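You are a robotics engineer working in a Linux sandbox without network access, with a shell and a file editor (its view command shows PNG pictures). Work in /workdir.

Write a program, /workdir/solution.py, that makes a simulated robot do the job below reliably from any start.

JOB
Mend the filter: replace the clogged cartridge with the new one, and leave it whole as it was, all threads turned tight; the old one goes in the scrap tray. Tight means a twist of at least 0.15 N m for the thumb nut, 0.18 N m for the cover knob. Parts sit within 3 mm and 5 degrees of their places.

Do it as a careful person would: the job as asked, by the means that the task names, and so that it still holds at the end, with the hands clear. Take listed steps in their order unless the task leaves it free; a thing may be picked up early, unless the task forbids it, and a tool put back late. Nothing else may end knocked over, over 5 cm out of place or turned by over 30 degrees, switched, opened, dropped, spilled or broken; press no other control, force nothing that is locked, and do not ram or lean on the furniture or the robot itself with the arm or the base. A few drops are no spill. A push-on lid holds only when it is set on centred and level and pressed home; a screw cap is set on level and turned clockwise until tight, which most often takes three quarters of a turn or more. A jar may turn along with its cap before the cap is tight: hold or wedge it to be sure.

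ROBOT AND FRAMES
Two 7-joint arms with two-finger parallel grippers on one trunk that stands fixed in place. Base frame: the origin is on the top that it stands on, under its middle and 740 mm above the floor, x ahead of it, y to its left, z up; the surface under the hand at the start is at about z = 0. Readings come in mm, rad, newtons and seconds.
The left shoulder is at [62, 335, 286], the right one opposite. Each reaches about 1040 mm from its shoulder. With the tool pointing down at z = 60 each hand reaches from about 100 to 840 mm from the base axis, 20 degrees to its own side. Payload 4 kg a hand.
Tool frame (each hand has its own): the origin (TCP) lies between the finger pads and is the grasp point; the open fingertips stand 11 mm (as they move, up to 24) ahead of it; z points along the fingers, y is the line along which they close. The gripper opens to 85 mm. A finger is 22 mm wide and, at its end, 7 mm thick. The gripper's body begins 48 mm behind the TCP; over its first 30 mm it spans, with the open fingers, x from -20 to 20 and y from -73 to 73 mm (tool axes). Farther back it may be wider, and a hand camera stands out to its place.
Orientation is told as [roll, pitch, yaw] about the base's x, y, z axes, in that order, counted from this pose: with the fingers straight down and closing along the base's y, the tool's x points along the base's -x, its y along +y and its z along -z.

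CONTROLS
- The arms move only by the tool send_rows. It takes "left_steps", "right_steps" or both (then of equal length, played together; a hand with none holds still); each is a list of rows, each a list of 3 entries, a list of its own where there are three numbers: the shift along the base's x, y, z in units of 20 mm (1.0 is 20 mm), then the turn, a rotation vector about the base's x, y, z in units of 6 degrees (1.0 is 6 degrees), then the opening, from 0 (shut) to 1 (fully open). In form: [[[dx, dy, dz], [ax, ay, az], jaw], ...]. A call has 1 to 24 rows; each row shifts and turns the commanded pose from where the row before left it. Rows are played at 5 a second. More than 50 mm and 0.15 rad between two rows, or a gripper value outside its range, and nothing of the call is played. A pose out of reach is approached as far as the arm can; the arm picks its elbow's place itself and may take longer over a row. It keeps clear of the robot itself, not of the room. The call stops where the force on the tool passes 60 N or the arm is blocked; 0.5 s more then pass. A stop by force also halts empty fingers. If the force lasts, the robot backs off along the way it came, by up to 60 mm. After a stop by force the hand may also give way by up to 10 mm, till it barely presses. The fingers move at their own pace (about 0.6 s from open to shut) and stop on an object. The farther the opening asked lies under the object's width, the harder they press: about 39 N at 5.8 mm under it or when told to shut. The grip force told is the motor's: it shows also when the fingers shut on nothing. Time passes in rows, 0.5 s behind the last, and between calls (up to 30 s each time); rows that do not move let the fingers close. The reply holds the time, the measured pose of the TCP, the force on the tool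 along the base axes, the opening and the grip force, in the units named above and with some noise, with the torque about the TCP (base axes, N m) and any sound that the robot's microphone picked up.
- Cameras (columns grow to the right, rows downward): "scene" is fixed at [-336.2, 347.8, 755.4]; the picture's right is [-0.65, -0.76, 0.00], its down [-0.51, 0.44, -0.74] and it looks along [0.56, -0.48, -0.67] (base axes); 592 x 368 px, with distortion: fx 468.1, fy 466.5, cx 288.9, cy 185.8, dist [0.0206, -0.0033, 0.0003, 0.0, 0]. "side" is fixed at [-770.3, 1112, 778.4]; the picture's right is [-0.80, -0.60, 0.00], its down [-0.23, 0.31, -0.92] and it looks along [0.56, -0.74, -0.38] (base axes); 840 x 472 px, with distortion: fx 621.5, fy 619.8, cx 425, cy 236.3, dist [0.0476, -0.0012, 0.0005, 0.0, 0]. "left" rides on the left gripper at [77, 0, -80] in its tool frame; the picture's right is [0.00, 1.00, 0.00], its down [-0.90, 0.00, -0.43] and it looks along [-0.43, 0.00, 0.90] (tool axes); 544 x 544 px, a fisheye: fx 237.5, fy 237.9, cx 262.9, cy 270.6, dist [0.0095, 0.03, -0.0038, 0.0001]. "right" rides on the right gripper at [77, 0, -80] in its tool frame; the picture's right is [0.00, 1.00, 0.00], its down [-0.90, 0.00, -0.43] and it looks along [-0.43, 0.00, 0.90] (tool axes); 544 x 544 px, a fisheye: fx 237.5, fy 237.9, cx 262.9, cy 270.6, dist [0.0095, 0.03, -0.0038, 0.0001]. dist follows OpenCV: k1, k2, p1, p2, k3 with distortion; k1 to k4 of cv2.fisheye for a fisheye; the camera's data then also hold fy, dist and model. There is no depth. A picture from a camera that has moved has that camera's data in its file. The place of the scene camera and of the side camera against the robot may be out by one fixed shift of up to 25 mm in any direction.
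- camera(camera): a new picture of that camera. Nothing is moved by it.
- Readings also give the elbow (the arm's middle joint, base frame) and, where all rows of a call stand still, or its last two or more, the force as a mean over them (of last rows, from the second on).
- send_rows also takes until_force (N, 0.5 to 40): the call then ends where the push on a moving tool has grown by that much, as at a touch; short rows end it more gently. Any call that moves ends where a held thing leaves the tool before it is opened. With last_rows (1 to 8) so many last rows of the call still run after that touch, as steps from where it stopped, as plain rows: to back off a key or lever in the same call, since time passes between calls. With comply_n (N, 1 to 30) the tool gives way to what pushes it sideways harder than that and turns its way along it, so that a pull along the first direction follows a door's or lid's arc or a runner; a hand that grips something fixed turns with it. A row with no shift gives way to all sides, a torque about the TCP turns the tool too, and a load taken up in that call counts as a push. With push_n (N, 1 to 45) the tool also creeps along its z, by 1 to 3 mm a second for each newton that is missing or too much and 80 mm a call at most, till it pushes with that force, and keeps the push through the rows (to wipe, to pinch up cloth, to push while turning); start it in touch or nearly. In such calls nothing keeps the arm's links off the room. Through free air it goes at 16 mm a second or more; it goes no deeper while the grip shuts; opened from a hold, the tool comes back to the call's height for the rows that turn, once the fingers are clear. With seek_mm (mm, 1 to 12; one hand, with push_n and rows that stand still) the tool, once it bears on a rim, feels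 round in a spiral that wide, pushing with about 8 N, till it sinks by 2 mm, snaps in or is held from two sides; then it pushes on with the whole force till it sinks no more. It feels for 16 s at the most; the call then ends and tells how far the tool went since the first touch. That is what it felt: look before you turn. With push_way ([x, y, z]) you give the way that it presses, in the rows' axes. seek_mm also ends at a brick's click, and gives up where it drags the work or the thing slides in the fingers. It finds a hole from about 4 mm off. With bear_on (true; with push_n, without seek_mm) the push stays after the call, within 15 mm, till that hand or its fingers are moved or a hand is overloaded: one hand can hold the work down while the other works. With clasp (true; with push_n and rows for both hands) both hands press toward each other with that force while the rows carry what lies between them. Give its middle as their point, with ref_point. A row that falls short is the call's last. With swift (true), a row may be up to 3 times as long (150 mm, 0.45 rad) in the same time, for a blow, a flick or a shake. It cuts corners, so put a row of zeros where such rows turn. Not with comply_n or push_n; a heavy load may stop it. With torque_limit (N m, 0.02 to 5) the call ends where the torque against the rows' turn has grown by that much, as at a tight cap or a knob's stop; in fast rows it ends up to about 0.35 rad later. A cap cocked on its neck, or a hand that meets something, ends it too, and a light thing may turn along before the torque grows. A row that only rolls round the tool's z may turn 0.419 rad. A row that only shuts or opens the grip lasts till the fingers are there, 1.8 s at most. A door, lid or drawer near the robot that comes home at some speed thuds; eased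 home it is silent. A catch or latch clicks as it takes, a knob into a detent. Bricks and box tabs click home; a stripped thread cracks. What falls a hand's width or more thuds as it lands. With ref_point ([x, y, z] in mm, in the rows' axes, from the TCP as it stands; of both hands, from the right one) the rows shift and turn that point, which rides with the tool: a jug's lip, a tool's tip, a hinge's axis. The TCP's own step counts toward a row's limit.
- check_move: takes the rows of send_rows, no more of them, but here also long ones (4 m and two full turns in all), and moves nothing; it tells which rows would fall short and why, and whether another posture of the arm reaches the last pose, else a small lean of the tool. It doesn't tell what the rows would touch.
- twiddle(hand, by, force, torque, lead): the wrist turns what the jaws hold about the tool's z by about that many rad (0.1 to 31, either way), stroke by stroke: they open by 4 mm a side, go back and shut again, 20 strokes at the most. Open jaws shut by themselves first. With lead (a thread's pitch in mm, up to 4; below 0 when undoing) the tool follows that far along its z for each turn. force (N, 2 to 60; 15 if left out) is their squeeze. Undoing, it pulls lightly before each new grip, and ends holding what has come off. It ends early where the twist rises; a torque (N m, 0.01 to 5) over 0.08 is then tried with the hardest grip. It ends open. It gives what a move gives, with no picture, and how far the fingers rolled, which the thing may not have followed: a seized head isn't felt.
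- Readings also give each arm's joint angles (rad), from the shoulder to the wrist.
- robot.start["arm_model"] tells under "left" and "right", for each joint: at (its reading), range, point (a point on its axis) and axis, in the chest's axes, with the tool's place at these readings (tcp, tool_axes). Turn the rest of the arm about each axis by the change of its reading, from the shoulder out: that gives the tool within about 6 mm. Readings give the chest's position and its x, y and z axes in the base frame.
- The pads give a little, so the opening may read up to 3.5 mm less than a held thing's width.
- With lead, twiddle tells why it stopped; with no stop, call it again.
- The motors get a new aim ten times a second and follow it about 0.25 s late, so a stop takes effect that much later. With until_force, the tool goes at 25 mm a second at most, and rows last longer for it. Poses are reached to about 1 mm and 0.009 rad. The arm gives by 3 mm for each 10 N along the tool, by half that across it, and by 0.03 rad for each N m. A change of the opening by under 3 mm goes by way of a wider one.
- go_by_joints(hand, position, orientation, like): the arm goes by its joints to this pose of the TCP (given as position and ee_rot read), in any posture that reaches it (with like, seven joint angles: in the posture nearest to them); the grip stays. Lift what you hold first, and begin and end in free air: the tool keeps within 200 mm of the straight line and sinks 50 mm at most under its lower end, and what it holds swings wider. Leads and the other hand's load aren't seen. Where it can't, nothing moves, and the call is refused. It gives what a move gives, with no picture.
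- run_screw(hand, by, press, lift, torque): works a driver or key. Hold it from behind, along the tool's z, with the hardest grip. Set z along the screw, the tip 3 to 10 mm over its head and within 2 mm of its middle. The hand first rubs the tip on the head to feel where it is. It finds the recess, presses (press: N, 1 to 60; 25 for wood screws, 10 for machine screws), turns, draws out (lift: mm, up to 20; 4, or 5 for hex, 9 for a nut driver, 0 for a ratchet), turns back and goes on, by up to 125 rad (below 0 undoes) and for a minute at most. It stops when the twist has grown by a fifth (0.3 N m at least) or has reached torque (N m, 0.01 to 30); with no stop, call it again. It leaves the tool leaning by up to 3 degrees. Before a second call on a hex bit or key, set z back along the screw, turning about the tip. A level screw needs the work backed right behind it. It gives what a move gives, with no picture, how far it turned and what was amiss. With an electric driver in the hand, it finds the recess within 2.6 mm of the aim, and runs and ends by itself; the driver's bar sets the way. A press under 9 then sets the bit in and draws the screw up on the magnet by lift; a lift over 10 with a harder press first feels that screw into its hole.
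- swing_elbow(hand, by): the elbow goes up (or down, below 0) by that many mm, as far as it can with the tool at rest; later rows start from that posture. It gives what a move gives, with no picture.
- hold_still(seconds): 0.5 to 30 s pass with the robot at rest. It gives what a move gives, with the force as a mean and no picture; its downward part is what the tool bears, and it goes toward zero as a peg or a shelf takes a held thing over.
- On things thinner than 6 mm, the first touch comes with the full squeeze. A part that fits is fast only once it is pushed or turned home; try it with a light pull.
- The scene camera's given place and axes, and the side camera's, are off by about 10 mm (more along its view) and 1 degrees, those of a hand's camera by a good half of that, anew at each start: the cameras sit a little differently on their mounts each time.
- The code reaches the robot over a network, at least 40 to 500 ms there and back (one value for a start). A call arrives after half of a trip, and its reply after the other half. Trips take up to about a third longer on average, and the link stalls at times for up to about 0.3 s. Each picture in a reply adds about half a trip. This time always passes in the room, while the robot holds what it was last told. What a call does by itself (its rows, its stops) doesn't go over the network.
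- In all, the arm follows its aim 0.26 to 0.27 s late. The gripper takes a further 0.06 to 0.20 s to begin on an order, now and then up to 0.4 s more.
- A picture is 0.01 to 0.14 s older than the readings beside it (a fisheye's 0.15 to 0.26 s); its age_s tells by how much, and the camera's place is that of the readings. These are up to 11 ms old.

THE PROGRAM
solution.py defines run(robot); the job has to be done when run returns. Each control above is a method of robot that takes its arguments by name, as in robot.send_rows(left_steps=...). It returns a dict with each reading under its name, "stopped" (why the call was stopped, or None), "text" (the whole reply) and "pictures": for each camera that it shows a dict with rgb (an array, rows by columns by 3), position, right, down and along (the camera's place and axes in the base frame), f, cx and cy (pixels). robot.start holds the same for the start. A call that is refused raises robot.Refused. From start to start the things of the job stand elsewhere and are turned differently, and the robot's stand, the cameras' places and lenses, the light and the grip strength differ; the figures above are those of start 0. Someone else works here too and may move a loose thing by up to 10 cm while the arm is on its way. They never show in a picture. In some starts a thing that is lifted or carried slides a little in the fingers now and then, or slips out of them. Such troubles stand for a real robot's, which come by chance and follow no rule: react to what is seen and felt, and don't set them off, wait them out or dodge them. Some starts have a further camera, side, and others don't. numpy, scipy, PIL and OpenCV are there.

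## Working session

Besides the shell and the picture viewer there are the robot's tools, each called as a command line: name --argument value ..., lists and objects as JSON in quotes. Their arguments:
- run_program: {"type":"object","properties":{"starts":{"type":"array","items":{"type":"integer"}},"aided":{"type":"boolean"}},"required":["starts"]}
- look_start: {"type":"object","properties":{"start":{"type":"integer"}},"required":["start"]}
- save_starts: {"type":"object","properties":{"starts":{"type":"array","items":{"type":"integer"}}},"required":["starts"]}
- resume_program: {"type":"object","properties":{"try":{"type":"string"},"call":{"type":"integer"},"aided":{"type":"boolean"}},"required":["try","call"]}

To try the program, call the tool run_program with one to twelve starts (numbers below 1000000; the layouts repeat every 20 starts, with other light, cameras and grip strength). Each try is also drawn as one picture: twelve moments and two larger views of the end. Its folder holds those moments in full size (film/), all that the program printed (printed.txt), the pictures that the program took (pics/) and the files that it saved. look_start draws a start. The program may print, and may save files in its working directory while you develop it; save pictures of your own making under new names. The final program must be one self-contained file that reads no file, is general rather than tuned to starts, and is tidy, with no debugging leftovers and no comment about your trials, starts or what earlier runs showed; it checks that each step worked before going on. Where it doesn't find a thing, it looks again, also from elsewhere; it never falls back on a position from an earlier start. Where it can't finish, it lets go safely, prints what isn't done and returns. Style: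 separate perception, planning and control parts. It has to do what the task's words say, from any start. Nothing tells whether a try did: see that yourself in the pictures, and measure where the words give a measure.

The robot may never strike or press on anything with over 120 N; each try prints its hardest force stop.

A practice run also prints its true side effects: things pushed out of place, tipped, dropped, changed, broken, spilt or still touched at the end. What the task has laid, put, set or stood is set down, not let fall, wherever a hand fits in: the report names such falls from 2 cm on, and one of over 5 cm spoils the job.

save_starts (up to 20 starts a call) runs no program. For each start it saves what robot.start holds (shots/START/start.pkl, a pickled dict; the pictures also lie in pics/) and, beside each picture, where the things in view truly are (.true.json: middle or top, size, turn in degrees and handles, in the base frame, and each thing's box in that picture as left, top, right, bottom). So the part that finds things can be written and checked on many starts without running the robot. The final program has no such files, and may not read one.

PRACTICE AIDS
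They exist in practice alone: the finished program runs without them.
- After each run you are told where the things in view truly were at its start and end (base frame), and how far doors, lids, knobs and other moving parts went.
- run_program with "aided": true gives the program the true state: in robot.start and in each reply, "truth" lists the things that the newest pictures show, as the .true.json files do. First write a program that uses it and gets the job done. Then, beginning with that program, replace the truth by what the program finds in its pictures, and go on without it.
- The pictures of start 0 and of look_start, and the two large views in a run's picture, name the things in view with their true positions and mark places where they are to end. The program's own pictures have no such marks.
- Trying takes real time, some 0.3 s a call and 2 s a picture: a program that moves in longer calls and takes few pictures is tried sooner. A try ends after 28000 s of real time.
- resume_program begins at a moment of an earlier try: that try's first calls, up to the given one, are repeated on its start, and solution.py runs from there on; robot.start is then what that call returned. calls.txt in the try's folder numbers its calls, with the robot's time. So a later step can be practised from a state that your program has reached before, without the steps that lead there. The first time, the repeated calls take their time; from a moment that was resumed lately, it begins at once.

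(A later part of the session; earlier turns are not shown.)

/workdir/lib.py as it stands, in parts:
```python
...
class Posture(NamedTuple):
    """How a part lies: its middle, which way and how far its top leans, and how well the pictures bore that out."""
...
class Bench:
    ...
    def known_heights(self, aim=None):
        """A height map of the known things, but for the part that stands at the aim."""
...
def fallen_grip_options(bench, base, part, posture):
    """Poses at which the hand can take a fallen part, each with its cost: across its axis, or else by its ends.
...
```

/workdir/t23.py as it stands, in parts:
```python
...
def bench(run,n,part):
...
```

```bash
cd /workdir; awk '$1>=352 && $1<=545 || /^#/ || /fit/' runs/029_start108/log.txt | awk '/^  352 /{f=1} /^  546 /{exit} f' | grep -v "check NO" | cut -c1-150 | head -70; echo; awk '/^  352 /{f=1} /^  546 /{exit} f' runs/029_start108/log.txt | grep "check NO" | cut -c1-260 | sed 's/^ *[0-9]* //' | sed 's/[0-9]\+/N/g' | sort | uniq -c | sort -rn | head
```

```text
  352 t556 R send_rows<true_up 2 p 189.2,28.4,77.2 r 0.003,-0.002,-1.922 F 0.0,-0.1,0.0 Tz 0.0 w 57.4 q 0.7,0.7,-0.8,2.0,0.8,0.8,-0.7,280,-172,612  
  353 t557 R send_rows<set_jaws 1 p 189.2,28.4,77.1 r 0.003,-0.002,-1.922 F -0.1,0.3,0.1 Tz 0.02 w 33.3 q 0.7,0.7,-0.8,2.0,0.8,0.8,-0.7,280,-172,612  
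  354 t562 R send_rows<feel 22 until_force=10 p 190.2,29.4,160.8 r 0.003,-0.002,-1.922 F 1.1,0.1,-0.4 Tz -0.01 w 33.3 q 0.5,0.6,-1.0,1.9,0.6,1.0,-0.6,
# scrap clogged cartridge 
# fetch clogged cartridge right 0.0 
# fetch -> True
# put_in_tray right 
# DROP clogged cartridge
  356 t565 R send_rows<move 10 p 211.2,126.6,89.1 r 0.002,0.002,-2.625 F -1.1,0.4,0.1 Tz -0.02 w 42.9 q 0.8,0.8,-0.7,1.7,0.6,0.9,-1.2,262,-117,588  
  357 t567 R send_rows<move 3 p 211.5,126.2,89.3 r 0.002,0.002,-2.625 F 0.1,0.1,-0.1 Tz -0.01 w 42.9 q 0.8,0.8,-0.7,1.7,0.6,0.9,-1.2,262,-117,588  
  358 t568 R send_rows<move 1 p 211.5,126.2,89.3 r 0.002,0.002,-2.625 F 0.0,0.1,-0.1 Tz 0.01 w 17.3 q 0.8,0.8,-0.7,1.7,0.6,0.9,-1.2,262,-117,588  
# !!! TROUBLE the clogged cartridge was lost
# recover the clogged cartridge was lost 
  359 t569 R send_rows<set_jaws 1 p 211.5,126.3,89.3 r 0.002,0.002,-2.625 F -0.2,-0.0,-0.1 Tz 0.03 w 45.3 q 0.8,0.8,-0.7,1.7,0.6,0.9,-1.2,262,-117,588
  360 t574 R send_rows<feel 24 until_force=10 p 210.7,126.5,180.3 r 0.002,0.002,-2.625 F 0.2,-0.1,0.4 Tz 0.04 w 45.3 q 0.8,0.7,-0.8,1.6,0.5,1.1,-1.1,2
# find clogged cartridge [211.5 126.2] False 
# do [211.5 126.2] False 
  362 t577 R send_rows<move 8 p 210.4,124.6,238.9 r 0.000,-0.004,-1.894 F -0.2,-0.6,0.8 Tz -0.02 w 45.3 q 0.7,0.7,-1.0,1.5,0.6,1.3,-0.5,258,-174,621  
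  363 PIC right W32,-86,16 C296,-48,31 N187,135,6/y110 K301,56,11/y13 O229,121,16 T251,268,4/y-95
# examine [232. 124.] 
  365 t582 R send_rows<move 16 p 191.1,124.8,126.0 r -0.002,0.002,0.047 F 0.1,-0.0,-0.1 Tz 0.02 w 85.1 q 0.6,1.0,-1.3,1.7,1.0,1.3,1.1,354,-135,515  
  366 PIC right W32,-86,16 C296,-48,31 N187,135,6/y110 K301,56,11/y13 O229,121,16 T251,268,4/y-95
  368 t586 R send_rows<move 17 p 246.6,160.6,126.8 r 0.000,-0.002,-1.930 F 0.0,-0.1,-0.1 Tz 0.04 w 85.1 q 0.7,0.9,-0.9,1.5,0.7,1.1,-0.5,296,-123,564  
  369 PIC right W32,-86,16 C296,-48,31 N187,135,6/y110 K301,56,11/y13 O229,121,16 T251,268,4/y-95
  371 t591 R send_rows<move 17 p 261.5,99.2,126.2 r 0.002,-0.002,2.369 F -0.0,-0.1,-0.4 Tz 0.06 w 85.1 q 0.9,0.6,-0.4,1.7,0.3,0.9,-2.1,220,-146,628  
  372 PIC right W32,-86,16 C296,-48,31 N187,135,6/y110 K301,56,11/y13 O229,121,16 T251,268,4/y-95
# examine -> Posture(centre=array([229.5, 119.5,  16. ]), way=np.float64(0.0), lean=0, match=0.8288867427248708)
# do -> True
# find -> True
# scrap clogged cartridge 
# fetch clogged cartridge right 0.0 
# pick right clogged cartridge 0.0 
# pick -> False
# pick left clogged cartridge 0.0 False 
# pick -> False
# pick right clogged cartridge 0.0 False 
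# pick -> False
# pick left clogged cartridge -0.35 False 
  374 t597 R send_rows<move 15 p 266.0,-257.3,429.6 r -0.002,0.004,-2.793 F -0.5,-0.5,1.0 Tz 0.04 w 85.1 q -0.3,-0.2,-0.4,1.6,-0.1,1.7,0.2,-42,-303,69
  375 t600 R reposture<rest  p 266.1,-254.6,430.0 r -0.002,0.002,-2.795 F -0.3,-0.1,0.9 Tz 0.0 w 85.1 q 0.3,-0.2,-0.0,1.7,-0.0,1.7,0.0,-27,-365,697  
# !!! TROUBLE the clogged cartridge was lost
# recover the clogged cartridge was lost 
  544 t623 L send_rows<set_jaws 1 p 161.1,590.9,480.0 r 0.002,0.000,-1.944 F 0.1,-0.1,-0.4 Tz 0.01 w 69.4 q -1.0,-0.1,0.2,1.4,0.0,1.8,-0.0,40,315,706 
  545 t623 L send_rows<feel 1 until_force=10 p 161.1,590.9,480.0 r 0.002,0.000,-1.944 F 0.5,0.3,-1.4 Tz -0.01 w 69.4 q -1.0,-0.1,0.2,1.4,0.0,1.8,-0.0,
# find clogged cartridge [229.5 119.5] False 
# do [229.5 119.5] False 
# examine [232. 124.] 
# examine -> Posture(centre=array([229. , 119.5,  16. ]), way=np.float64(0.0), lean=0, match=0.8271654791073549)
# do -> True
# find -> True
# scrap clogged cartridge 
# fetch clogged cartridge right 0.0 
# pick right clogged cartridge 0.0 
# pick -> False
# pick left clogged cartridge 0.0 False 
# pick -> False
# pick right clogged cartridge 0.0 False 
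# pick -> False
# pick left clogged cartridge -0.35 False 
# !!! TROUBLE the clogged cartridge was lost
# recover the clogged cartridge was lost 
# find clogged cartridge [229.  119.5] False 
# do [229.  119.5] False 
# examine [232. 120.] 
# examine -> Posture(centre=array([229. , 119.5,  16. ]), way=np.float64(0.0), lean=0, match=0.8230259451390486)
# do -> True
# find -> True
# scrap clogged cartridge 
# fetch clogged cartridge right 0.0 
# pick right clogged cartridge 0.0 

     69 check NO left hand would fall short: row N, N, N, N, N, N, N, N, N, N, N, N, N (row N: joint N at its end (N is at the shoulder); short by N.N mm and N.N rad; another posture of the arm reaches the last p
     39 check NO left hand would fall short: row N, N, N, N, N, N, N, N, N, N, N, N, N, N (row N: joint N at its end (N is at the shoulder); short by N.N mm and N.N rad; another posture of the arm reaches the la
     30 check NO left hand would fall short: row N, N, N, N, N, N, N, N, N, N, N, N, N, N, N (row N: joint N at its end (N is at the shoulder); short by N.N mm and N.N rad; another posture of the arm reaches th
     19 check NO left hand would fall short: row N, N, N, N, N, N, N, N, N, N, N, N (row N: joint N at its end (N is at the shoulder); short by N.N mm and N.N rad; another posture of the arm reaches the last pose)
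      6 check NO left hand would fall short: row N, N, N, N, N, N, N, N, N, N, N, N, N, N, N, N (row N: joint N at its end (N is at the shoulder); short by N.N mm and N.N rad; another posture of the arm reache
      5 check NO left hand would fall short: row N, N, N, N, N, N, N, N, N, N, N, N, N, N, N, N, N (row N: joint N at its end (N is at the shoulder); short by N.N mm and N.N rad; another posture of the arm re
```

```bash
cd /workdir && awk '/DROP/{f=1} f' runs/029_start93/log.txt | grep -E "PIC|^#|check NO" | cut -c1-200 | tail -42
```

```text
# DROP cover
# !!! TROUBLE the cover was lost
# recover the cover was lost 
# find cover [202.7 201.6] False 
# do [202.7 201.6] False 
  157 PIC right W172,233,16 C175,133,31/t180 N297,240,80/y-135 K222,153,11/y-6 O297,240,58 T336,453,4/y-135
# examine [180. 136.] 
  160 PIC right W172,233,16 C175,133,31/t180 N297,240,80/y-135 K222,153,11/y-6 O297,240,58 T336,453,4/y-135
  163 PIC right W172,233,16 C175,133,31/t180 N297,240,80/y-135 K222,153,11/y-6 O297,240,58 T336,453,4/y-135
  167 PIC right W172,233,16 C175,133,31/t180 N297,240,80/y-135 K222,153,11/y-6 O297,240,58 T336,453,4/y-135
# examine -> Posture(centre=array([174.5, 132.5,  30.5]), way=np.float64(0.0), lean=3.141592653589793, match=0.7338185936722433)
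# stand_up Posture(centre=array([174.5, 132.5,  30.5]), way=np.float64(0.0), lean=3.141592653589793, match=0.7338185936722433) 
# carry_into_the_open left Posture(centre=array([174.5, 132.5,  30.5]), way=np.float64(0.0), lean=3.141592653589793, match=0.7338185936722433) 
# DROP cover
# !!! TROUBLE the cover was lost
# recover the cover was lost 
# find cover [302.5 270.1] False 
# search cover 
  191 PIC right W172,233,16 C189,503,26/t90 N297,240,80/y-135 K222,153,11/y-6 O297,240,58 T337,454,4/y-135
# search -> False
# do [302.5 270.1] False 
  194 PIC right W172,233,16 C189,503,26/t90 N297,240,80/y-135 K222,153,11/y-6 O297,240,58 T337,454,4/y-135
# examine [208. 476.] 
  200 PIC left W172,233,16 C189,503,26/t90 N297,240,80/y-135 K222,153,11/y-6 O297,240,58 T337,454,4/y-135
  204 PIC left W172,233,16 C189,503,26/t90 N297,240,80/y-135 K222,153,11/y-6 O297,240,58 T337,454,4/y-135
  208 PIC left W172,233,16 C189,503,26/t90 N297,240,80/y-135 K222,153,11/y-6 O297,240,58 T337,454,4/y-135
# examine -> Posture(centre=array([190.5, 504. ,  27. ]), way=np.float64(-1.0799224746714913), lean=1.5707963267948966, match=0.7369229869431052)
# stand_up Posture(centre=array([190.5, 504. ,  27. ]), way=np.float64(-1.0799224746714913), lean=1.5707963267948966, match=0.7369229869431052) 
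# make_room cover 
# make_room -> False
# !!! TROUBLE the cover lies where no hand gets at it
```

```bash
cd /workdir && awk '/^  375 /{f=1} /^  400 /{exit} f' runs/029_start108/log.txt | cut -c1-260 | head -12;  awk '/^  375 /{f=1} /^  546 /{exit} f' runs/029_start108/log.txt | grep -o "joint [0-9] at its end" | sort | uniq -c; grep " L " runs/029_start108/log.txt | awk '$1<545' | tail -6 | cut -c1-200; cat > t25.py <<'E'
from t23 import *
run,n,part=sys.argv[1],int(sys.argv[2]),getattr(S,sys.argv[3])
b,t=bench(run,n,part);print(t)
P=S.Posture(np.array(eval(sys.argv[4])),float(sys.argv[5]),float(sys.argv[6]),1)
b.loose[part]=P.centre[:2]
for base in b.bases: print(sorted((round(c,2),np.round(p,2).tolist()) for c,p in S.fallen_grip_options(b,base,part,P))[:6])
im=np.zeros(b.bare.shape+(3,),np.uint8);im[b.strange]=(90,90,160);im[b.bare]=(200,200,200);im[b.wall]=(160,0,0);im[b.known_heights()>0]=(0,160,0)
cv2.imwrite('v/a.png',cv2.resize(np.ascontiguousarray(im[::-1,::-1]),None,fx=2,fy=2,interpolation=0))
E
python3 t25.py 029_start93 208 COVER 190.5,504,27 -1.08 1.5708
```

```text
  375 t600 R reposture<rest  p 266.1,-254.6,430.0 r -0.002,0.002,-2.795 F -0.3,-0.1,0.9 Tz 0.0 w 85.1 q 0.3,-0.2,-0.0,1.7,-0.0,1.7,0.0,-27,-365,697  
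  376 check NO left hand would fall short: row 1, 2, 3, 4, 5, 6, 7, 8, 9, 10, 11, 12, 13 (row 1: joint 6 at its end (1 is at the shoulder); short by 16.0 mm and 0.0 rad; another posture of the arm reaches the last p
  377 check NO left hand would fall short: row 1, 2, 3, 4, 5, 6, 7, 8, 9, 10, 11, 12, 13 (row 1: joint 6 at its end (1 is at the shoulder); short by 16.0 mm and 0.0 rad; another posture of the arm reaches the last p
  378 check NO left hand would fall short: row 1, 2, 3, 4, 5, 6, 7, 8, 9, 10, 11, 12, 13 (row 1: joint 6 at its end (1 is at the shoulder); short by 16.0 mm and 0.0 rad; another posture of the arm reaches the last p
  379 check NO left hand would fall short: row 1, 2, 3, 4, 5, 6, 7, 8, 9, 10, 11, 12, 13 (row 1: joint 6 at its end (1 is at the shoulder); short by 16.0 mm and 0.0 rad; another posture of the arm reaches the last p
  380 check NO left hand would fall short: row 1, 2, 3, 4, 5, 6, 7, 8, 9, 10, 11, 12, 13 (row 1: joint 6 at its end (1 is at the shoulder); short by 16.0 mm and 0.0 rad; another posture of the arm reaches the last p
  381 check NO left hand would fall short: row 1, 2, 3, 4, 5, 6, 7, 8, 9, 10, 11, 12, 13 (row 1: joint 6 at its end (1 is at the shoulder); short by 16.0 mm and 0.0 rad; another posture of the arm reaches the last p
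  382 check NO left hand would fall short: row 1, 2, 3, 4, 5, 6, 7, 8, 9, 10, 11, 12, 13, 14, 15 (row 1: joint 6 at its end (1 is at the shoulder); short by 16.0 mm and 0.0 rad; another posture of the arm reaches th
  383 check NO left hand would fall short: row 1, 2, 3, 4, 5, 6, 7, 8, 9, 10, 11, 12, 13, 14, 15 (row 1: joint 6 at its end (1 is at the shoulder); short by 16.0 mm and 0.0 rad; another posture of the arm reaches th
  384 check NO left hand would fall short: row 1, 2, 3, 4, 5, 6, 7, 8, 9, 10, 11, 12, 13 (row 1: joint 6 at its end (1 is at the shoulder); short by 16.0 mm and 0.0 rad; another posture of the arm reaches the last p
  385 check NO left hand would fall short: row 1, 2, 3, 4, 5, 6, 7, 8, 9, 10, 11, 12, 13 (row 1: joint 6 at its end (1 is at the shoulder); short by 16.0 mm and 0.0 rad; another posture of the arm reaches the last p
  386 check NO left hand would fall short: row 1, 2, 3, 4, 5, 6, 7, 8, 9, 10, 11, 12, 13, 14 (row 1: joint 6 at its end (1 is at the shoulder); short by 16.0 mm and 0.0 rad; another posture of the arm reaches the la
    168 joint 6 at its end
  33 t51 L send_rows<move 14 p 190.2,29.0,179.1 r 0.004,0.004,1.976 F -0.1,0.3,-0.4 Tz -0.03 w 85.2 q 0.8,0.2,-0.4,2.1,0.1,0.8,-0.1,132,259,693  
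  43 t54 L send_rows<rise_to 6 p 190.0,29.3,328.0 r 0.003,0.007,1.975 F 0.1,0.5,-0.5 Tz 0.02 w 85.2 q 0.7,0.1,-0.4,1.7,0.0,1.3,-0.0,82,320,705  
  44 t60 L reposture<rest  p 160.8,591.1,480.2 r 0.002,0.000,-1.943 F -0.4,0.0,-0.2 Tz -0.01 w 85.2 q -1.0,-0.1,0.2,1.4,0.0,1.8,-0.0,40,315,706  
  209 t291 L send_rows<rise_to 1 p 161.0,591.0,480.0 r 0.002,0.000,-1.944 F 0.6,-0.8,-0.2 Tz 0.01 w 53.2 q -1.0,-0.1,0.2,1.4,0.0,1.8,-0.0,40,315,706  
  210 t292 L reposture<rest  p 161.1,591.0,480.0 r 0.002,0.000,-1.944 F 1.2,0.7,1.3 Tz 0.01 w 53.2 q -1.0,-0.1,0.2,1.4,0.0,1.8,-0.0,40,315,706  
  544 t623 L send_rows<set_jaws 1 p 161.1,590.9,480.0 r 0.002,0.000,-1.944 F 0.1,-0.1,-0.4 Tz 0.01 w 69.4 q -1.0,-0.1,0.2,1.4,0.0,1.8,-0.0,40,315,706  
{'name': 'filter cover', 'centre': [189.0, 503.0, 26.0], 'size': [52.0, 52.0, 61.0], 'yaw': 29.0, 'tilt': 90, 'foot_top_z': [-10.0, 62.0]}
[]
[]
```

View /workdir/v/a.png

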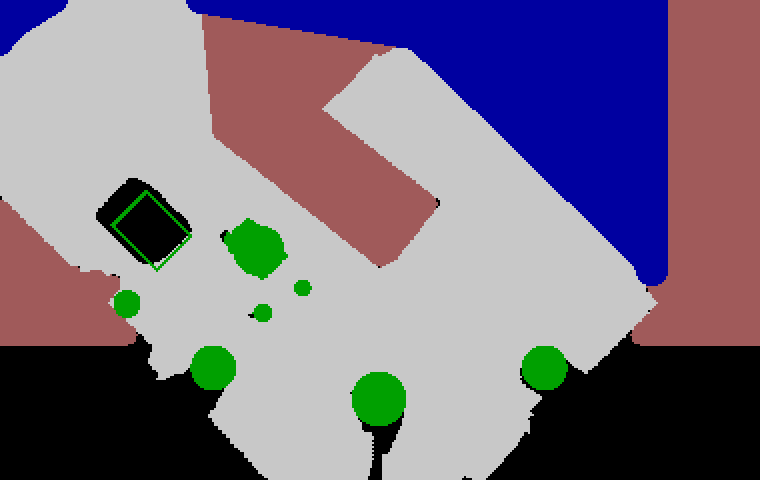

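```bash
cd /workdir && ls && cp -r src src_v6 2>/dev/null; wc -l src/*
```

```text
base.py
build.py
calfit.py
cam.py
cover_items.pkl
crop.py
data.py
dbg.py
dbg2.py
ed.py
exp_strip.py
lib.py
lv.py
mock.py
mont.py
pics
runs
shots
solution.py
src
src_v1
src_v2
src_v3
src_v4
src_v5
st1.py
st2.py
start0
summ.py
t1.py
t10.py
t11.py
t12.py
t13.py
t14.py
t15.py
t16.py
t17.py
t18.py
t19.py
t2.py
t20.py
t21.py
t22.py
t23.py
t24.py
t25.py
t3.py
t4.py
t5.py
t6.py
t7.py
t8.py
t9.py
v
vv.py
   86 src/a_head.py
  393 src/b_perception.py
  358 src/c_planning.py
  166 src/d_control.py
   83 src/dev.py
  407 src/e_crew.py
  309 src/f_job.py
   36 src/x1.py
   31 src/x2.py
   19 src/x3.py
   19 src/x4.py
 1907 total
```

```bash
cd /workdir && cat src/a_head.py src/c_planning.py
```

```text
"""Mend the vacuum filter: take it apart, swap the cartridge, scrap the old one and build it up tight.

Lengths are in mm, angles in rad, forces in N, and places in the base frame, with the bench at z = 0.
The file has five parts: perception, planning, control of an arm, handling with both arms, and the job.
"""
from functools import partial
from itertools import islice, product
from typing import NamedTuple

import cv2
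import numpy as np
from scipy import ndimage
from scipy.optimize import least_squares
from scipy.spatial.transform import Rotation


class Part(NamedTuple):
    """A part of the filter: a body of revolution with a bore for the stud."""
    name: str
    colour: str
    radius: float
    sole: float         # radius of its foot
    height: float
    bore: float         # radius of the ring that shows in the middle of its top
    width: float        # what the jaws read when they hold it
    grip: float         # height of the TCP over its foot when it is held
    seat: float         # height of its foot in the whole filter
    squeeze: float      # how far under its width the jaws are sent
    pitch: float = 0.0
    twist: float = 0.0  # N m that count as tight
    lobes: int = 0

    @property
    def hue(self):
        """The colour that all its sides have in common."""
        return 'grey' if self.colour in ('white', 'clear') else self.colour


KNOB = Part('cover knob', 'red', 15.3, 9, 22, 5.2, 29.4, 28, 97, 29, pitch=1.0, twist=0.18, lobes=6)
COVER = Part('cover', 'clear', 26, 27, 61, 3.5, 51, 56, 36, 9)
NUT = Part('thumb nut', 'yellow', 16, 16, 12, 5, 31.5, 25.5, 74, 31, pitch=1.5, twist=0.15)
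OLD = Part('clogged cartridge', 'brown', 17, 17, 32, 6.5, 33.5, 36, 42, 16)
NEW = Part('new cartridge', 'white', 17, 17, 32, 6.5, 33.5, 36, 42, 16)

STUD_TIP = 109.0
BLOCK_RADIUS, BLOCK_HEIGHT = 51.0, 42.0
FITTINGS = ((62.0, 30.0), (74.0, 10.0))     # how far the block's ports and its plate reach out, and how high
TRAY_SIZE, TRAY_HEIGHT, TRAY_FLOOR = np.array([130.0, 100.0]), 35.0, 4.0


class Failure(Exception):
    """A step of the job did not work."""


class GiveUp(Failure):
    """A step can't be made to work by trying again."""


class Lost(Failure):
    """A part has slipped out of the fingers, or is not where it should be."""

    def __init__(self, part, place):
        super().__init__(f'the {part.name} was lost')
        self.part, self.place = part, np.array(place[:2])


class Misfit(Failure):
    """A part doesn't bear or catch on the stud as it should, as when it is upside down."""


def unit(angle):
    return np.stack([np.cos(angle), np.sin(angle)], -1)


def at_height(xy, z):
    xy = np.asarray(xy, float)
    return np.concatenate([xy, np.broadcast_to(z, xy.shape[:-1])[..., None]], -1)


def wrapped(angle, period=2 * np.pi):
    return (angle + period / 2) % period - period / 2


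def apart(a, b):
    return np.linalg.norm(np.asarray(a)[..., :2] - np.asarray(b)[..., :2], axis=-1)


# ======================================================================================================
# Planning
# ======================================================================================================
# A pose is [x, y, z, heading, tilt]. The heading is the way from the fingers to the hand's camera. The
# arm is most at ease when that is its bearing, the way from its own foot to the hand; the twist is the
# difference. A tilt below 0 points the fingers away from the camera's side.

FINGERTIP = 24.0
HOVER = 70.0
GAP = 14.0
OVER_STUD = STUD_TIP + GAP + 2
TOWER = KNOB.seat + KNOB.height + 4
POST = np.zeros(2)
TWISTS = (0, 0.5, -0.5, 1.0, -1.0, 1.55, -1.55, 2.1, -2.1, 2.6, -2.6)
FINE_TWISTS = sorted(np.linspace(-2.6, 2.6, 21), key=abs)
QUARTER = np.pi / 2
SWING = (-0.65, -0.65 + QUARTER)     # the tilts between which the hand keeps clear of the bench


def pose_at(place, z, heading, tilt=0.0):
    return np.array([place[0], place[1], z, heading, tilt], float)


def polar_pose(base, radius, way, z, twist=0.0):
    return pose_at(base + radius * unit(way), z, way + twist)


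def overview(base, outward, way, twist):
    """A pose high over the bench; the way and the twist are told for the left arm."""
    return polar_pose(base, 248, way * outward, 400, twist * outward)


def axes_of(pose):
    return Rotation.from_euler('ZXY', [pose[3], np.pi, pose[4]])


def raised(pose, by):
    return pose + [0, 0, by, 0, 0]


def at_least(pose, z):
    return raised(pose, max(0.0, z - pose[2]))


def backed_off(pose, by):
    return pose - np.r_[axes_of(pose).apply([0, 0, by]), 0, 0]


def bearing(base, place):
    return np.arctan2(place[..., 1] - base[1], place[..., 0] - base[0])


def lowest_tcp(tilt):
    """The height of the TCP at which the fingers just clear the bench."""
    return FINGERTIP * np.cos(tilt) + 11 * abs(np.sin(tilt)) + 1.5


def grip_offset(part, tilt):
    """From the middle of a standing part's foot to the TCP: along the heading, and up."""
    return -10 * np.sin(tilt), max(part.grip, lowest_tcp(tilt))


def grip_pose(part, place, foot, heading, tilt=0.0):
    ahead, up = grip_offset(part, tilt)
    return pose_at(place + ahead * unit(heading), foot + up, heading, tilt)


def cradle_pose(centre, heading, tilt):
    """Where the hand takes a part by its middle, so that it can turn it over."""
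    return pose_at(centre[:2] - 10 * np.sin(tilt) * unit(heading), max(centre[2] + 12, lowest_tcp(tilt)), heading, tilt)


def holding_pose(centre, offset, heading, tilt):
    """The pose that brings a point, told in the tool's axes, to the centre."""
    pose = np.r_[centre, heading, tilt]
    return pose - np.r_[axes_of(pose).apply(offset), 0, 0]


def opening_for(part):
    return min(85.0, part.width + 24)


def on_flats(heading, part, phase):
    """The nearest heading at which the jaws meet two flats of a lobed part."""
    if not part.lobes or phase is None:
        return heading
    return heading + wrapped(phase - heading, 2 * np.pi / part.lobes)


def sweep(start, goal, base, step, turn):
    """Poses from start to goal, on a spiral about the arm's foot."""
    angles, radii = (np.array([measure(base, start), measure(base, goal)]) for measure in (bearing, apart))
    length = np.linalg.norm([radii.max() * np.ptp(angles), np.ptp(radii), goal[2] - start[2]])
    count = int(np.ceil(max(length / step, np.linalg.norm((goal - start)[3:]) / turn, 1e-6)))
    share = np.arange(1, count + 1) / count
    poses = start + share[:, None] * (goal - start)
    poses[:, :2] = base + np.interp(share, [0, 1], radii)[:, None] * unit(np.interp(share, [0, 1], angles))
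    return poses


def paced(poses, step, turn):
    """Poses along a path, after its first, that lie at most a step and a turn apart."""
    changes = np.diff(poses, axis=0)
    rows = np.maximum(np.linalg.norm(changes[:, :3], axis=1) / step, np.linalg.norm(changes[:, 3:], axis=1) / turn)
    rows = np.r_[0, np.cumsum(rows + 1e-9)]
    wanted = np.linspace(0, rows[-1], int(np.ceil(rows[-1])) + 1)[1:]
    return np.stack([np.interp(wanted, rows, column) for column in np.transpose(poses)], -1)


def tracks(start, goal, base):
    """Ways from start to goal, flat on the bench and in small steps: straight on, or by an arc about the arm's foot."""
    ends = [raised(end, -end[2]) for end in (start, goal)]
    arcs = [[np.r_[base + radius * unit(bearing(base, end)), end[2:]] for end in ends]
            for radius in (250, 320, 400, 480)]
    for arc in ([], *arcs):
        corners = [ends[0], *arc, ends[1]]
        yield np.concatenate([corners[:1], *(sweep(a, b, base, 10, 0.07) for a, b in zip(corners, corners[1:]))])


def hand_points(pose, opening, carried=None):
    """Points on the hand, and on the foot of what it carries."""
    half = opening / 2
    boxes = [((-11, 11), (half, half + 8), (FINGERTIP, 0)), ((-12, 12), (half + 20,), (-10,)),
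             ((-20, 20), (0, half, half + 30), (-35,)), ((70, 86, 102), (0, 18), (-75, -115)),
             ((-60, -40), (0, 25), (-75, -120)), ((50, 85), (0, 22, 45), (-135, -170))]
    points = [(x, side * y, z) for xs, ys, zs in boxes for x in xs for y in ys for z in zs for side in (-1, 1)]
    round_it = unit(np.arange(12) * np.pi / 6)
    points = np.concatenate([points, *(at_height(46 * round_it, z) for z in (-85, -170, -250, -330))])
    points = pose[:3] + axes_of(pose).apply(points)
    if carried:
        ahead, up = grip_offset(carried, pose[4])
        foot = pose[:2] - ahead * unit(pose[3]) + np.r_[carried.radius * round_it, np.zeros((1, 2))]
        points = np.concatenate([points, at_height(foot, pose[2] - up)])
    return points


class Bench:
    """What is known to stand on the bench, and where it was seen to be bare."""

    def __init__(self, bases):
        self.bases = bases
        self.bare = self.strange = self.wall = np.zeros(GRID.shape[:2], bool)
        self.stud = None
        self.tray = None
        self.stack = {part: part.seat for part in (OLD, NUT, COVER, KNOB)}     # on the stud: height of the foot
        self.thread_top = {part: part.seat for part in (NEW, *self.stack)}      # the highest at which it was fast
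        self.loose = {}                                                         # on the bench: place
        self.missing = {}                                                       # where it was last known to be
        self.fallen = set()                                                     # may have landed upside down

    def lose(self, part, place):
        self.stack.pop(part, None)
        self.loose.pop(part, None)
        self.missing[part] = place
        self.fallen.add(part)

    def is_free(self, part, places):
        """Whether nothing else is known to stand at these places."""
        others = [apart(places, spot) > 25 for other, spot in self.loose.items() if other is not part]
        feet = [apart(places, foot) > 55 for foot in (POST, *self.bases)]
        return np.all([apart(places, self.stud) > 40, *others, *feet], 0)

    def chart(self, views):
        """Marks the bare cells, those ahead of the robot with something unknown, like the leaflet, and as wall all
        that lies near or behind the bench's far edge."""
        self.bare = np.any([(view.plan('bench', 0) > 0.9) & (apart(GRID, view.position) < 950) for view in views], 0)
        known = (self.known_heights() > 0) | (self.tray.depth(GRID) > -6)
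        unknown = ~self.bare & (distance_to(known) > 6) & (GRID[..., 0] > 110)
        self.strange = distance_to(distance_to(~unknown) > 18) <= 20
        corners = cv2.convexHull(cv2.findNonZero(ndimage.binary_opening(self.bare, iterations=4).astype(np.uint8)))
        top = cv2.fillConvexPoly(np.zeros(self.bare.shape, np.uint8), corners, 1) > 0
        self.wall = distance_to(np.maximum.accumulate(top) & ~top & (GRID[..., 0] > 250)) < 25

    def sample_points(self, camera):
        """Points that a camera at this place mostly sees as bare bench."""
        below = self.bare & (apart(GRID, camera) < max(camera[2], 150))
        ahead = (GRID[..., 0] > 60) & (GRID[..., 0] < 400) & (np.abs(GRID[..., 1]) < 350)
        return GRID[below if below.sum() > 500 else ahead][::3]

    def known_heights(self, aim=None):
        """A height map of the known things, but for the part that stands at the aim."""
        discs = [(place, part.radius + 2, part.height) for part, place in self.loose.items()]
        discs += [(self.stud, part.radius + 2, foot + part.height + 2) for part, foot in self.stack.items()]
        discs.append((self.stud, 10, STUD_TIP))
        discs = [disc for disc in discs if aim is None or apart(disc[0], aim) > 10]
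        discs += [(self.stud, BLOCK_RADIUS, BLOCK_HEIGHT), (POST, 55, 160), *((base, 46, 330) for base in self.bases)]
        rim = np.where(np.abs(self.tray.depth(GRID) - 2) <= 3, TRAY_HEIGHT, 0)
        fittings = [np.where((apart(GRID, self.stud) <= radius) & ~self.bare, z, 0) for radius, z in FITTINGS]
        return np.max([rim, *fittings, *(np.where(apart(GRID, at) <= radius, z, 0) for at, radius, z in discs)], 0)

    def hidden(self, camera, level):
        """The cells at this level that are in line with a known thing, as seen from the camera."""
        heights = self.known_heights()
        return np.any([heights[cells_of(camera[:2] + (GRID - camera[:2]) * (camera[2] - z) / (camera[2] - level))] > z
                       for z in np.arange(2, camera[2] - 40, 12)], 0)

    def height_maps(self, aim=None, roomy=False):
        """Three maps with less and less margin. The first takes unknown things as tall right from their edge."""
        known, strange = np.maximum(self.known_heights(aim), 1000 * self.wall), self.strange
        sloping = np.where(strange, np.minimum(275, 70 + 2.2 * distance_to(~strange)), 0)
        return [cv2.dilate(np.maximum(known, unknown).astype(np.float32),
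                           cv2.getStructuringElement(cv2.MORPH_ELLIPSE, (size, size)))
                for unknown, size in ((275 * strange, 11), (sloping, 7), (sloping, 5 if roomy else 3))]

    def free_spots(self, part, users, count=20):
        """Bare spots for a part, the best first: near the filter, roomy, and so that nothing is carried over another
        part. The users are a list of (arm's foot, least and most distance from it)."""
        taken = ~self.bare | (self.known_heights() > 0) | (self.tray.depth(GRID) > 0) | (apart(GRID, self.stud) < 72)
        room = distance_to(taken)
        cost = 0.6 * apart(GRID, self.stud) - 2 * np.minimum(room, 60)
        cost += 2 * np.maximum(0, 115 - distance_to(self.strange)) + 1.5 * np.maximum(0, 80 - GRID[..., 0])
        on_the_way = self.stud + np.linspace(0, 1, 12)[:, None, None, None] * (GRID - self.stud)
        cost += 400 * self.strange[cells_of(on_the_way)].any(0)
        keep_off = [(POST, 160), *((base, 190) for base in self.bases), *((place, 85) for place in self.loose.values())]
        for place, distance in keep_off:
            cost += 2.5 * np.maximum(0, distance - apart(GRID, place))
        for end in (self.tray.centre, *self.loose.values()):
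            angle = np.abs(wrapped(bearing(self.stud, GRID) - bearing(self.stud, end)))
            cost += 2 * np.maximum(0, 55 - angle * np.minimum(apart(GRID, self.stud), apart(end, self.stud)))
        for base, least, most in users:
            cost += 8 * np.abs(apart(GRID, base) - np.clip(apart(GRID, base), least, most))
        cost[room < part.radius + 22] = np.inf
        for _ in range(count):
            best = np.unravel_index(np.argmin(cost), cost.shape)
            if np.isfinite(cost[best]):
                yield GRID[best]
                cost[apart(GRID, GRID[best]) < 40] = np.inf


def is_untried(tried, pose):
    return all(np.linalg.norm((pose - other) * [1, 1, 1, 50, 50]) > 10 for other in tried)


def is_clear(heights, poses, opening):
    for pose in poses:
        points = hand_points(pose, opening)
        below = heights[cells_of(points)]
        if np.any(points[:, 2] < np.where(below > 0, below + 3, -1)):
            return False
    return True


def in_reach(base, pose):
    """A first sieve: the wrist must lie neither too near the shoulder nor too far from it."""
    return 250 < np.linalg.norm(backed_off(pose, 310)[:3] - np.r_[base, 286]) < 730


def easy_reach(base, tilt):
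    """An arm's foot, and the distances from it between which the hand works well with this tilt."""
    return base, 280 + 200 * tilt, 600 + 200 * tilt


def skimming(needed, start, goal):
    """Heights along a track that keep over the needed ones and slope down no steeper than the arm follows."""
    needed = ndimage.maximum_filter1d(needed, 3)
    needed[[0, -1]] = np.maximum(needed[[0, -1]], [start, goal])
    steps = np.arange(len(needed))
    return (needed - 20 * np.abs(steps[:, None] - steps)).max(1)


def clear_routes(bench, base, start, goal, opening, carried):
    """Paths from over the start to over the goal that keep clear of things; low, short and roomy ones first.
    What is carried low comes to little harm if it slips."""
    maps, ranked = bench.height_maps(), []
    least, gap = min(start[2], goal[2]), GAP if carried else GAP + 8
    for track in tracks(start, goal, base):
        points = np.array([hand_points(pose, opening, carried) for pose in track])
        needs = [(heights[cells_of(points)] + gap - points[..., 2]).max(1) for heights in maps]
        costs = [np.maximum(need, least).max() + penalty for need, penalty in zip(needs, (0, 70, 200))]
        needed, length = needs[np.argmin(costs)], apart(track[1:], track[:-1]).sum()
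        for floor in [least] + [z for z in (165, 230, 320) if z > least + 30]:
            path = track.copy()
            path[:, 2] = skimming(np.maximum(needed, floor), start[2], goal[2])
            ranked.append((min(costs) + 0.3 * length + path[:, 2].mean(), path))
    return [path for _, path in sorted(ranked, key=lambda entry: entry[0])]


def has_room(heights, part, pose):
    return is_clear(heights, np.linspace(backed_off(pose, HOVER), pose, 4), opening_for(part))


def grip_options(bench, base, part, place, foot, tilt=0.0, phase=None, roomy=False):
    """Poses at which the hand can take or leave a part that stands at a place, the roomiest first."""
    offered = set()
    for heights, twists in zip(bench.height_maps(place, roomy), (TWISTS, TWISTS, FINE_TWISTS)):
        for twist in twists:
            heading = on_flats(bearing(base, place) + twist, part, phase)
            pose = grip_pose(part, place, foot, heading, tilt)
            if (round(heading, 2) not in offered and in_reach(base, pose) and in_reach(base, backed_off(pose, HOVER))
                    and has_room(heights, part, pose)):
                offered.add(round(heading, 2))
                yield pose


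def suits_arm(bench, base, pose):
    """Whether a pose is in reach with the elbow off the wall. A tilt to one side swings the elbow out about twice
    as far as the wrist."""
    wrist = backed_off(pose, 310)
    elbow = base + min(apart(base, wrist), 390) * unit(2 * bearing(base, wrist) - bearing(base, pose))
    return (in_reach(base, pose) and in_reach(base, backed_off(pose, HOVER))
            and not bench.wall[apart(GRID, elbow) < 60].any())


def is_endwise(posture, pose):
    """Whether the jaws close on the ends of a part that lies so."""
    return abs(np.sin(posture.lean) * np.sin(posture.way - pose[3])) > 0.7


def fallen_grip_options(bench, base, part, posture):
    """Poses at which the hand can take a fallen part, each with its cost: across its axis, or else by its ends.
    At a pinch the fingers are left to feel whether they fit in beside it."""
    centre, way = posture.centre, bearing(base, posture.centre)
    if np.sin(posture.lean) > 0.1:
        twists = [(wrapped(posture.way + end + skew - way), cost) for end in (0, np.pi)
                  for skew, cost in ((0, 0), (0.35, 1), (-0.35, 1), (QUARTER, 1.3))]
    else:
        twists = product(TWISTS, [0])
    felt_out = (apart(GRID, centre) < 45) & (apart(GRID, bench.stud) > 22) & ~bench.wall
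    maps = bench.height_maps(aim=centre)
    maps += [np.where(felt_out, 0, heights) for heights in maps]
    for (twist, cost), tilt in product(twists, (0.0, -0.35, 0.35, -0.65, 0.65)):
        pose = cradle_pose(centre, way + twist, tilt)
        tightness = next((rank for rank, heights in enumerate(maps) if has_room(heights, part, pose)), None)
        if tightness is not None and suits_arm(bench, base, pose):
            yield tightness + cost + 1.5 * abs(tilt) + 0.2 * abs(twist), pose


def turning_options(bench, base, part):
    """Free spots and headings at which the hand can swing through all its tilts, with the poses on the way.
    It swings across the arm or right along it: between these, the elbow would fling round as the wrist straightens."""
    heights = bench.height_maps()[1]
    spots = bench.free_spots(part, [(base, 340, 540)], count=60)
    for spot, twist in product(spots, (1.6, -1.6, 1.95, -1.95, 1.3, -1.3, 2.25, -2.25, 0)):
        heading = bearing(base, spot) + twist
        poses = [cradle_pose(at_height(spot, part.height / 2), heading, tilt) for tilt in np.linspace(*SWING, 5)]
        if spot[0] > 100 and all(suits_arm(bench, base, pose) and has_room(heights, part, pose) for pose in poses):
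            yield spot, heading, [backed_off(poses[0], 45), *poses[::2], backed_off(poses[-1], 45)]


def stroke_options(bench, base, part, phase):
    """Pairs of headings (low, high) to turn a part on the stud between, a whole number of flats apart."""
    heights = bench.height_maps(aim=bench.stud)[1]
    for span in (4 * np.pi / 3, np.pi, 2 * np.pi / 3):
        for shift in (0, 0.5, -0.5, 1.0, -1.0):
            low = on_flats(bearing(base, bench.stud) + shift - span / 2, part, phase)
            poses = [grip_pose(part, bench.stud, part.seat, heading) for heading in np.linspace(low, low + span, 16)]
            if is_clear(heights, poses, opening_for(part)):
                yield low, low + span


def vantages(base, place, z, twists=(0, 0.8, -0.8)):
    """Poses at about height z from which the hand's camera sees a place well."""
    way, distance = bearing(base, place), apart(base, place)
    for radius in dict.fromkeys([np.clip(distance, 270, 660), np.clip(distance, 320, 560)]):
        for twist in twists:
            yield polar_pose(base, radius, way, z, twist)
    yield polar_pose(base, np.clip(distance, 260, 480), way, max(z, 240), twists[0])
```

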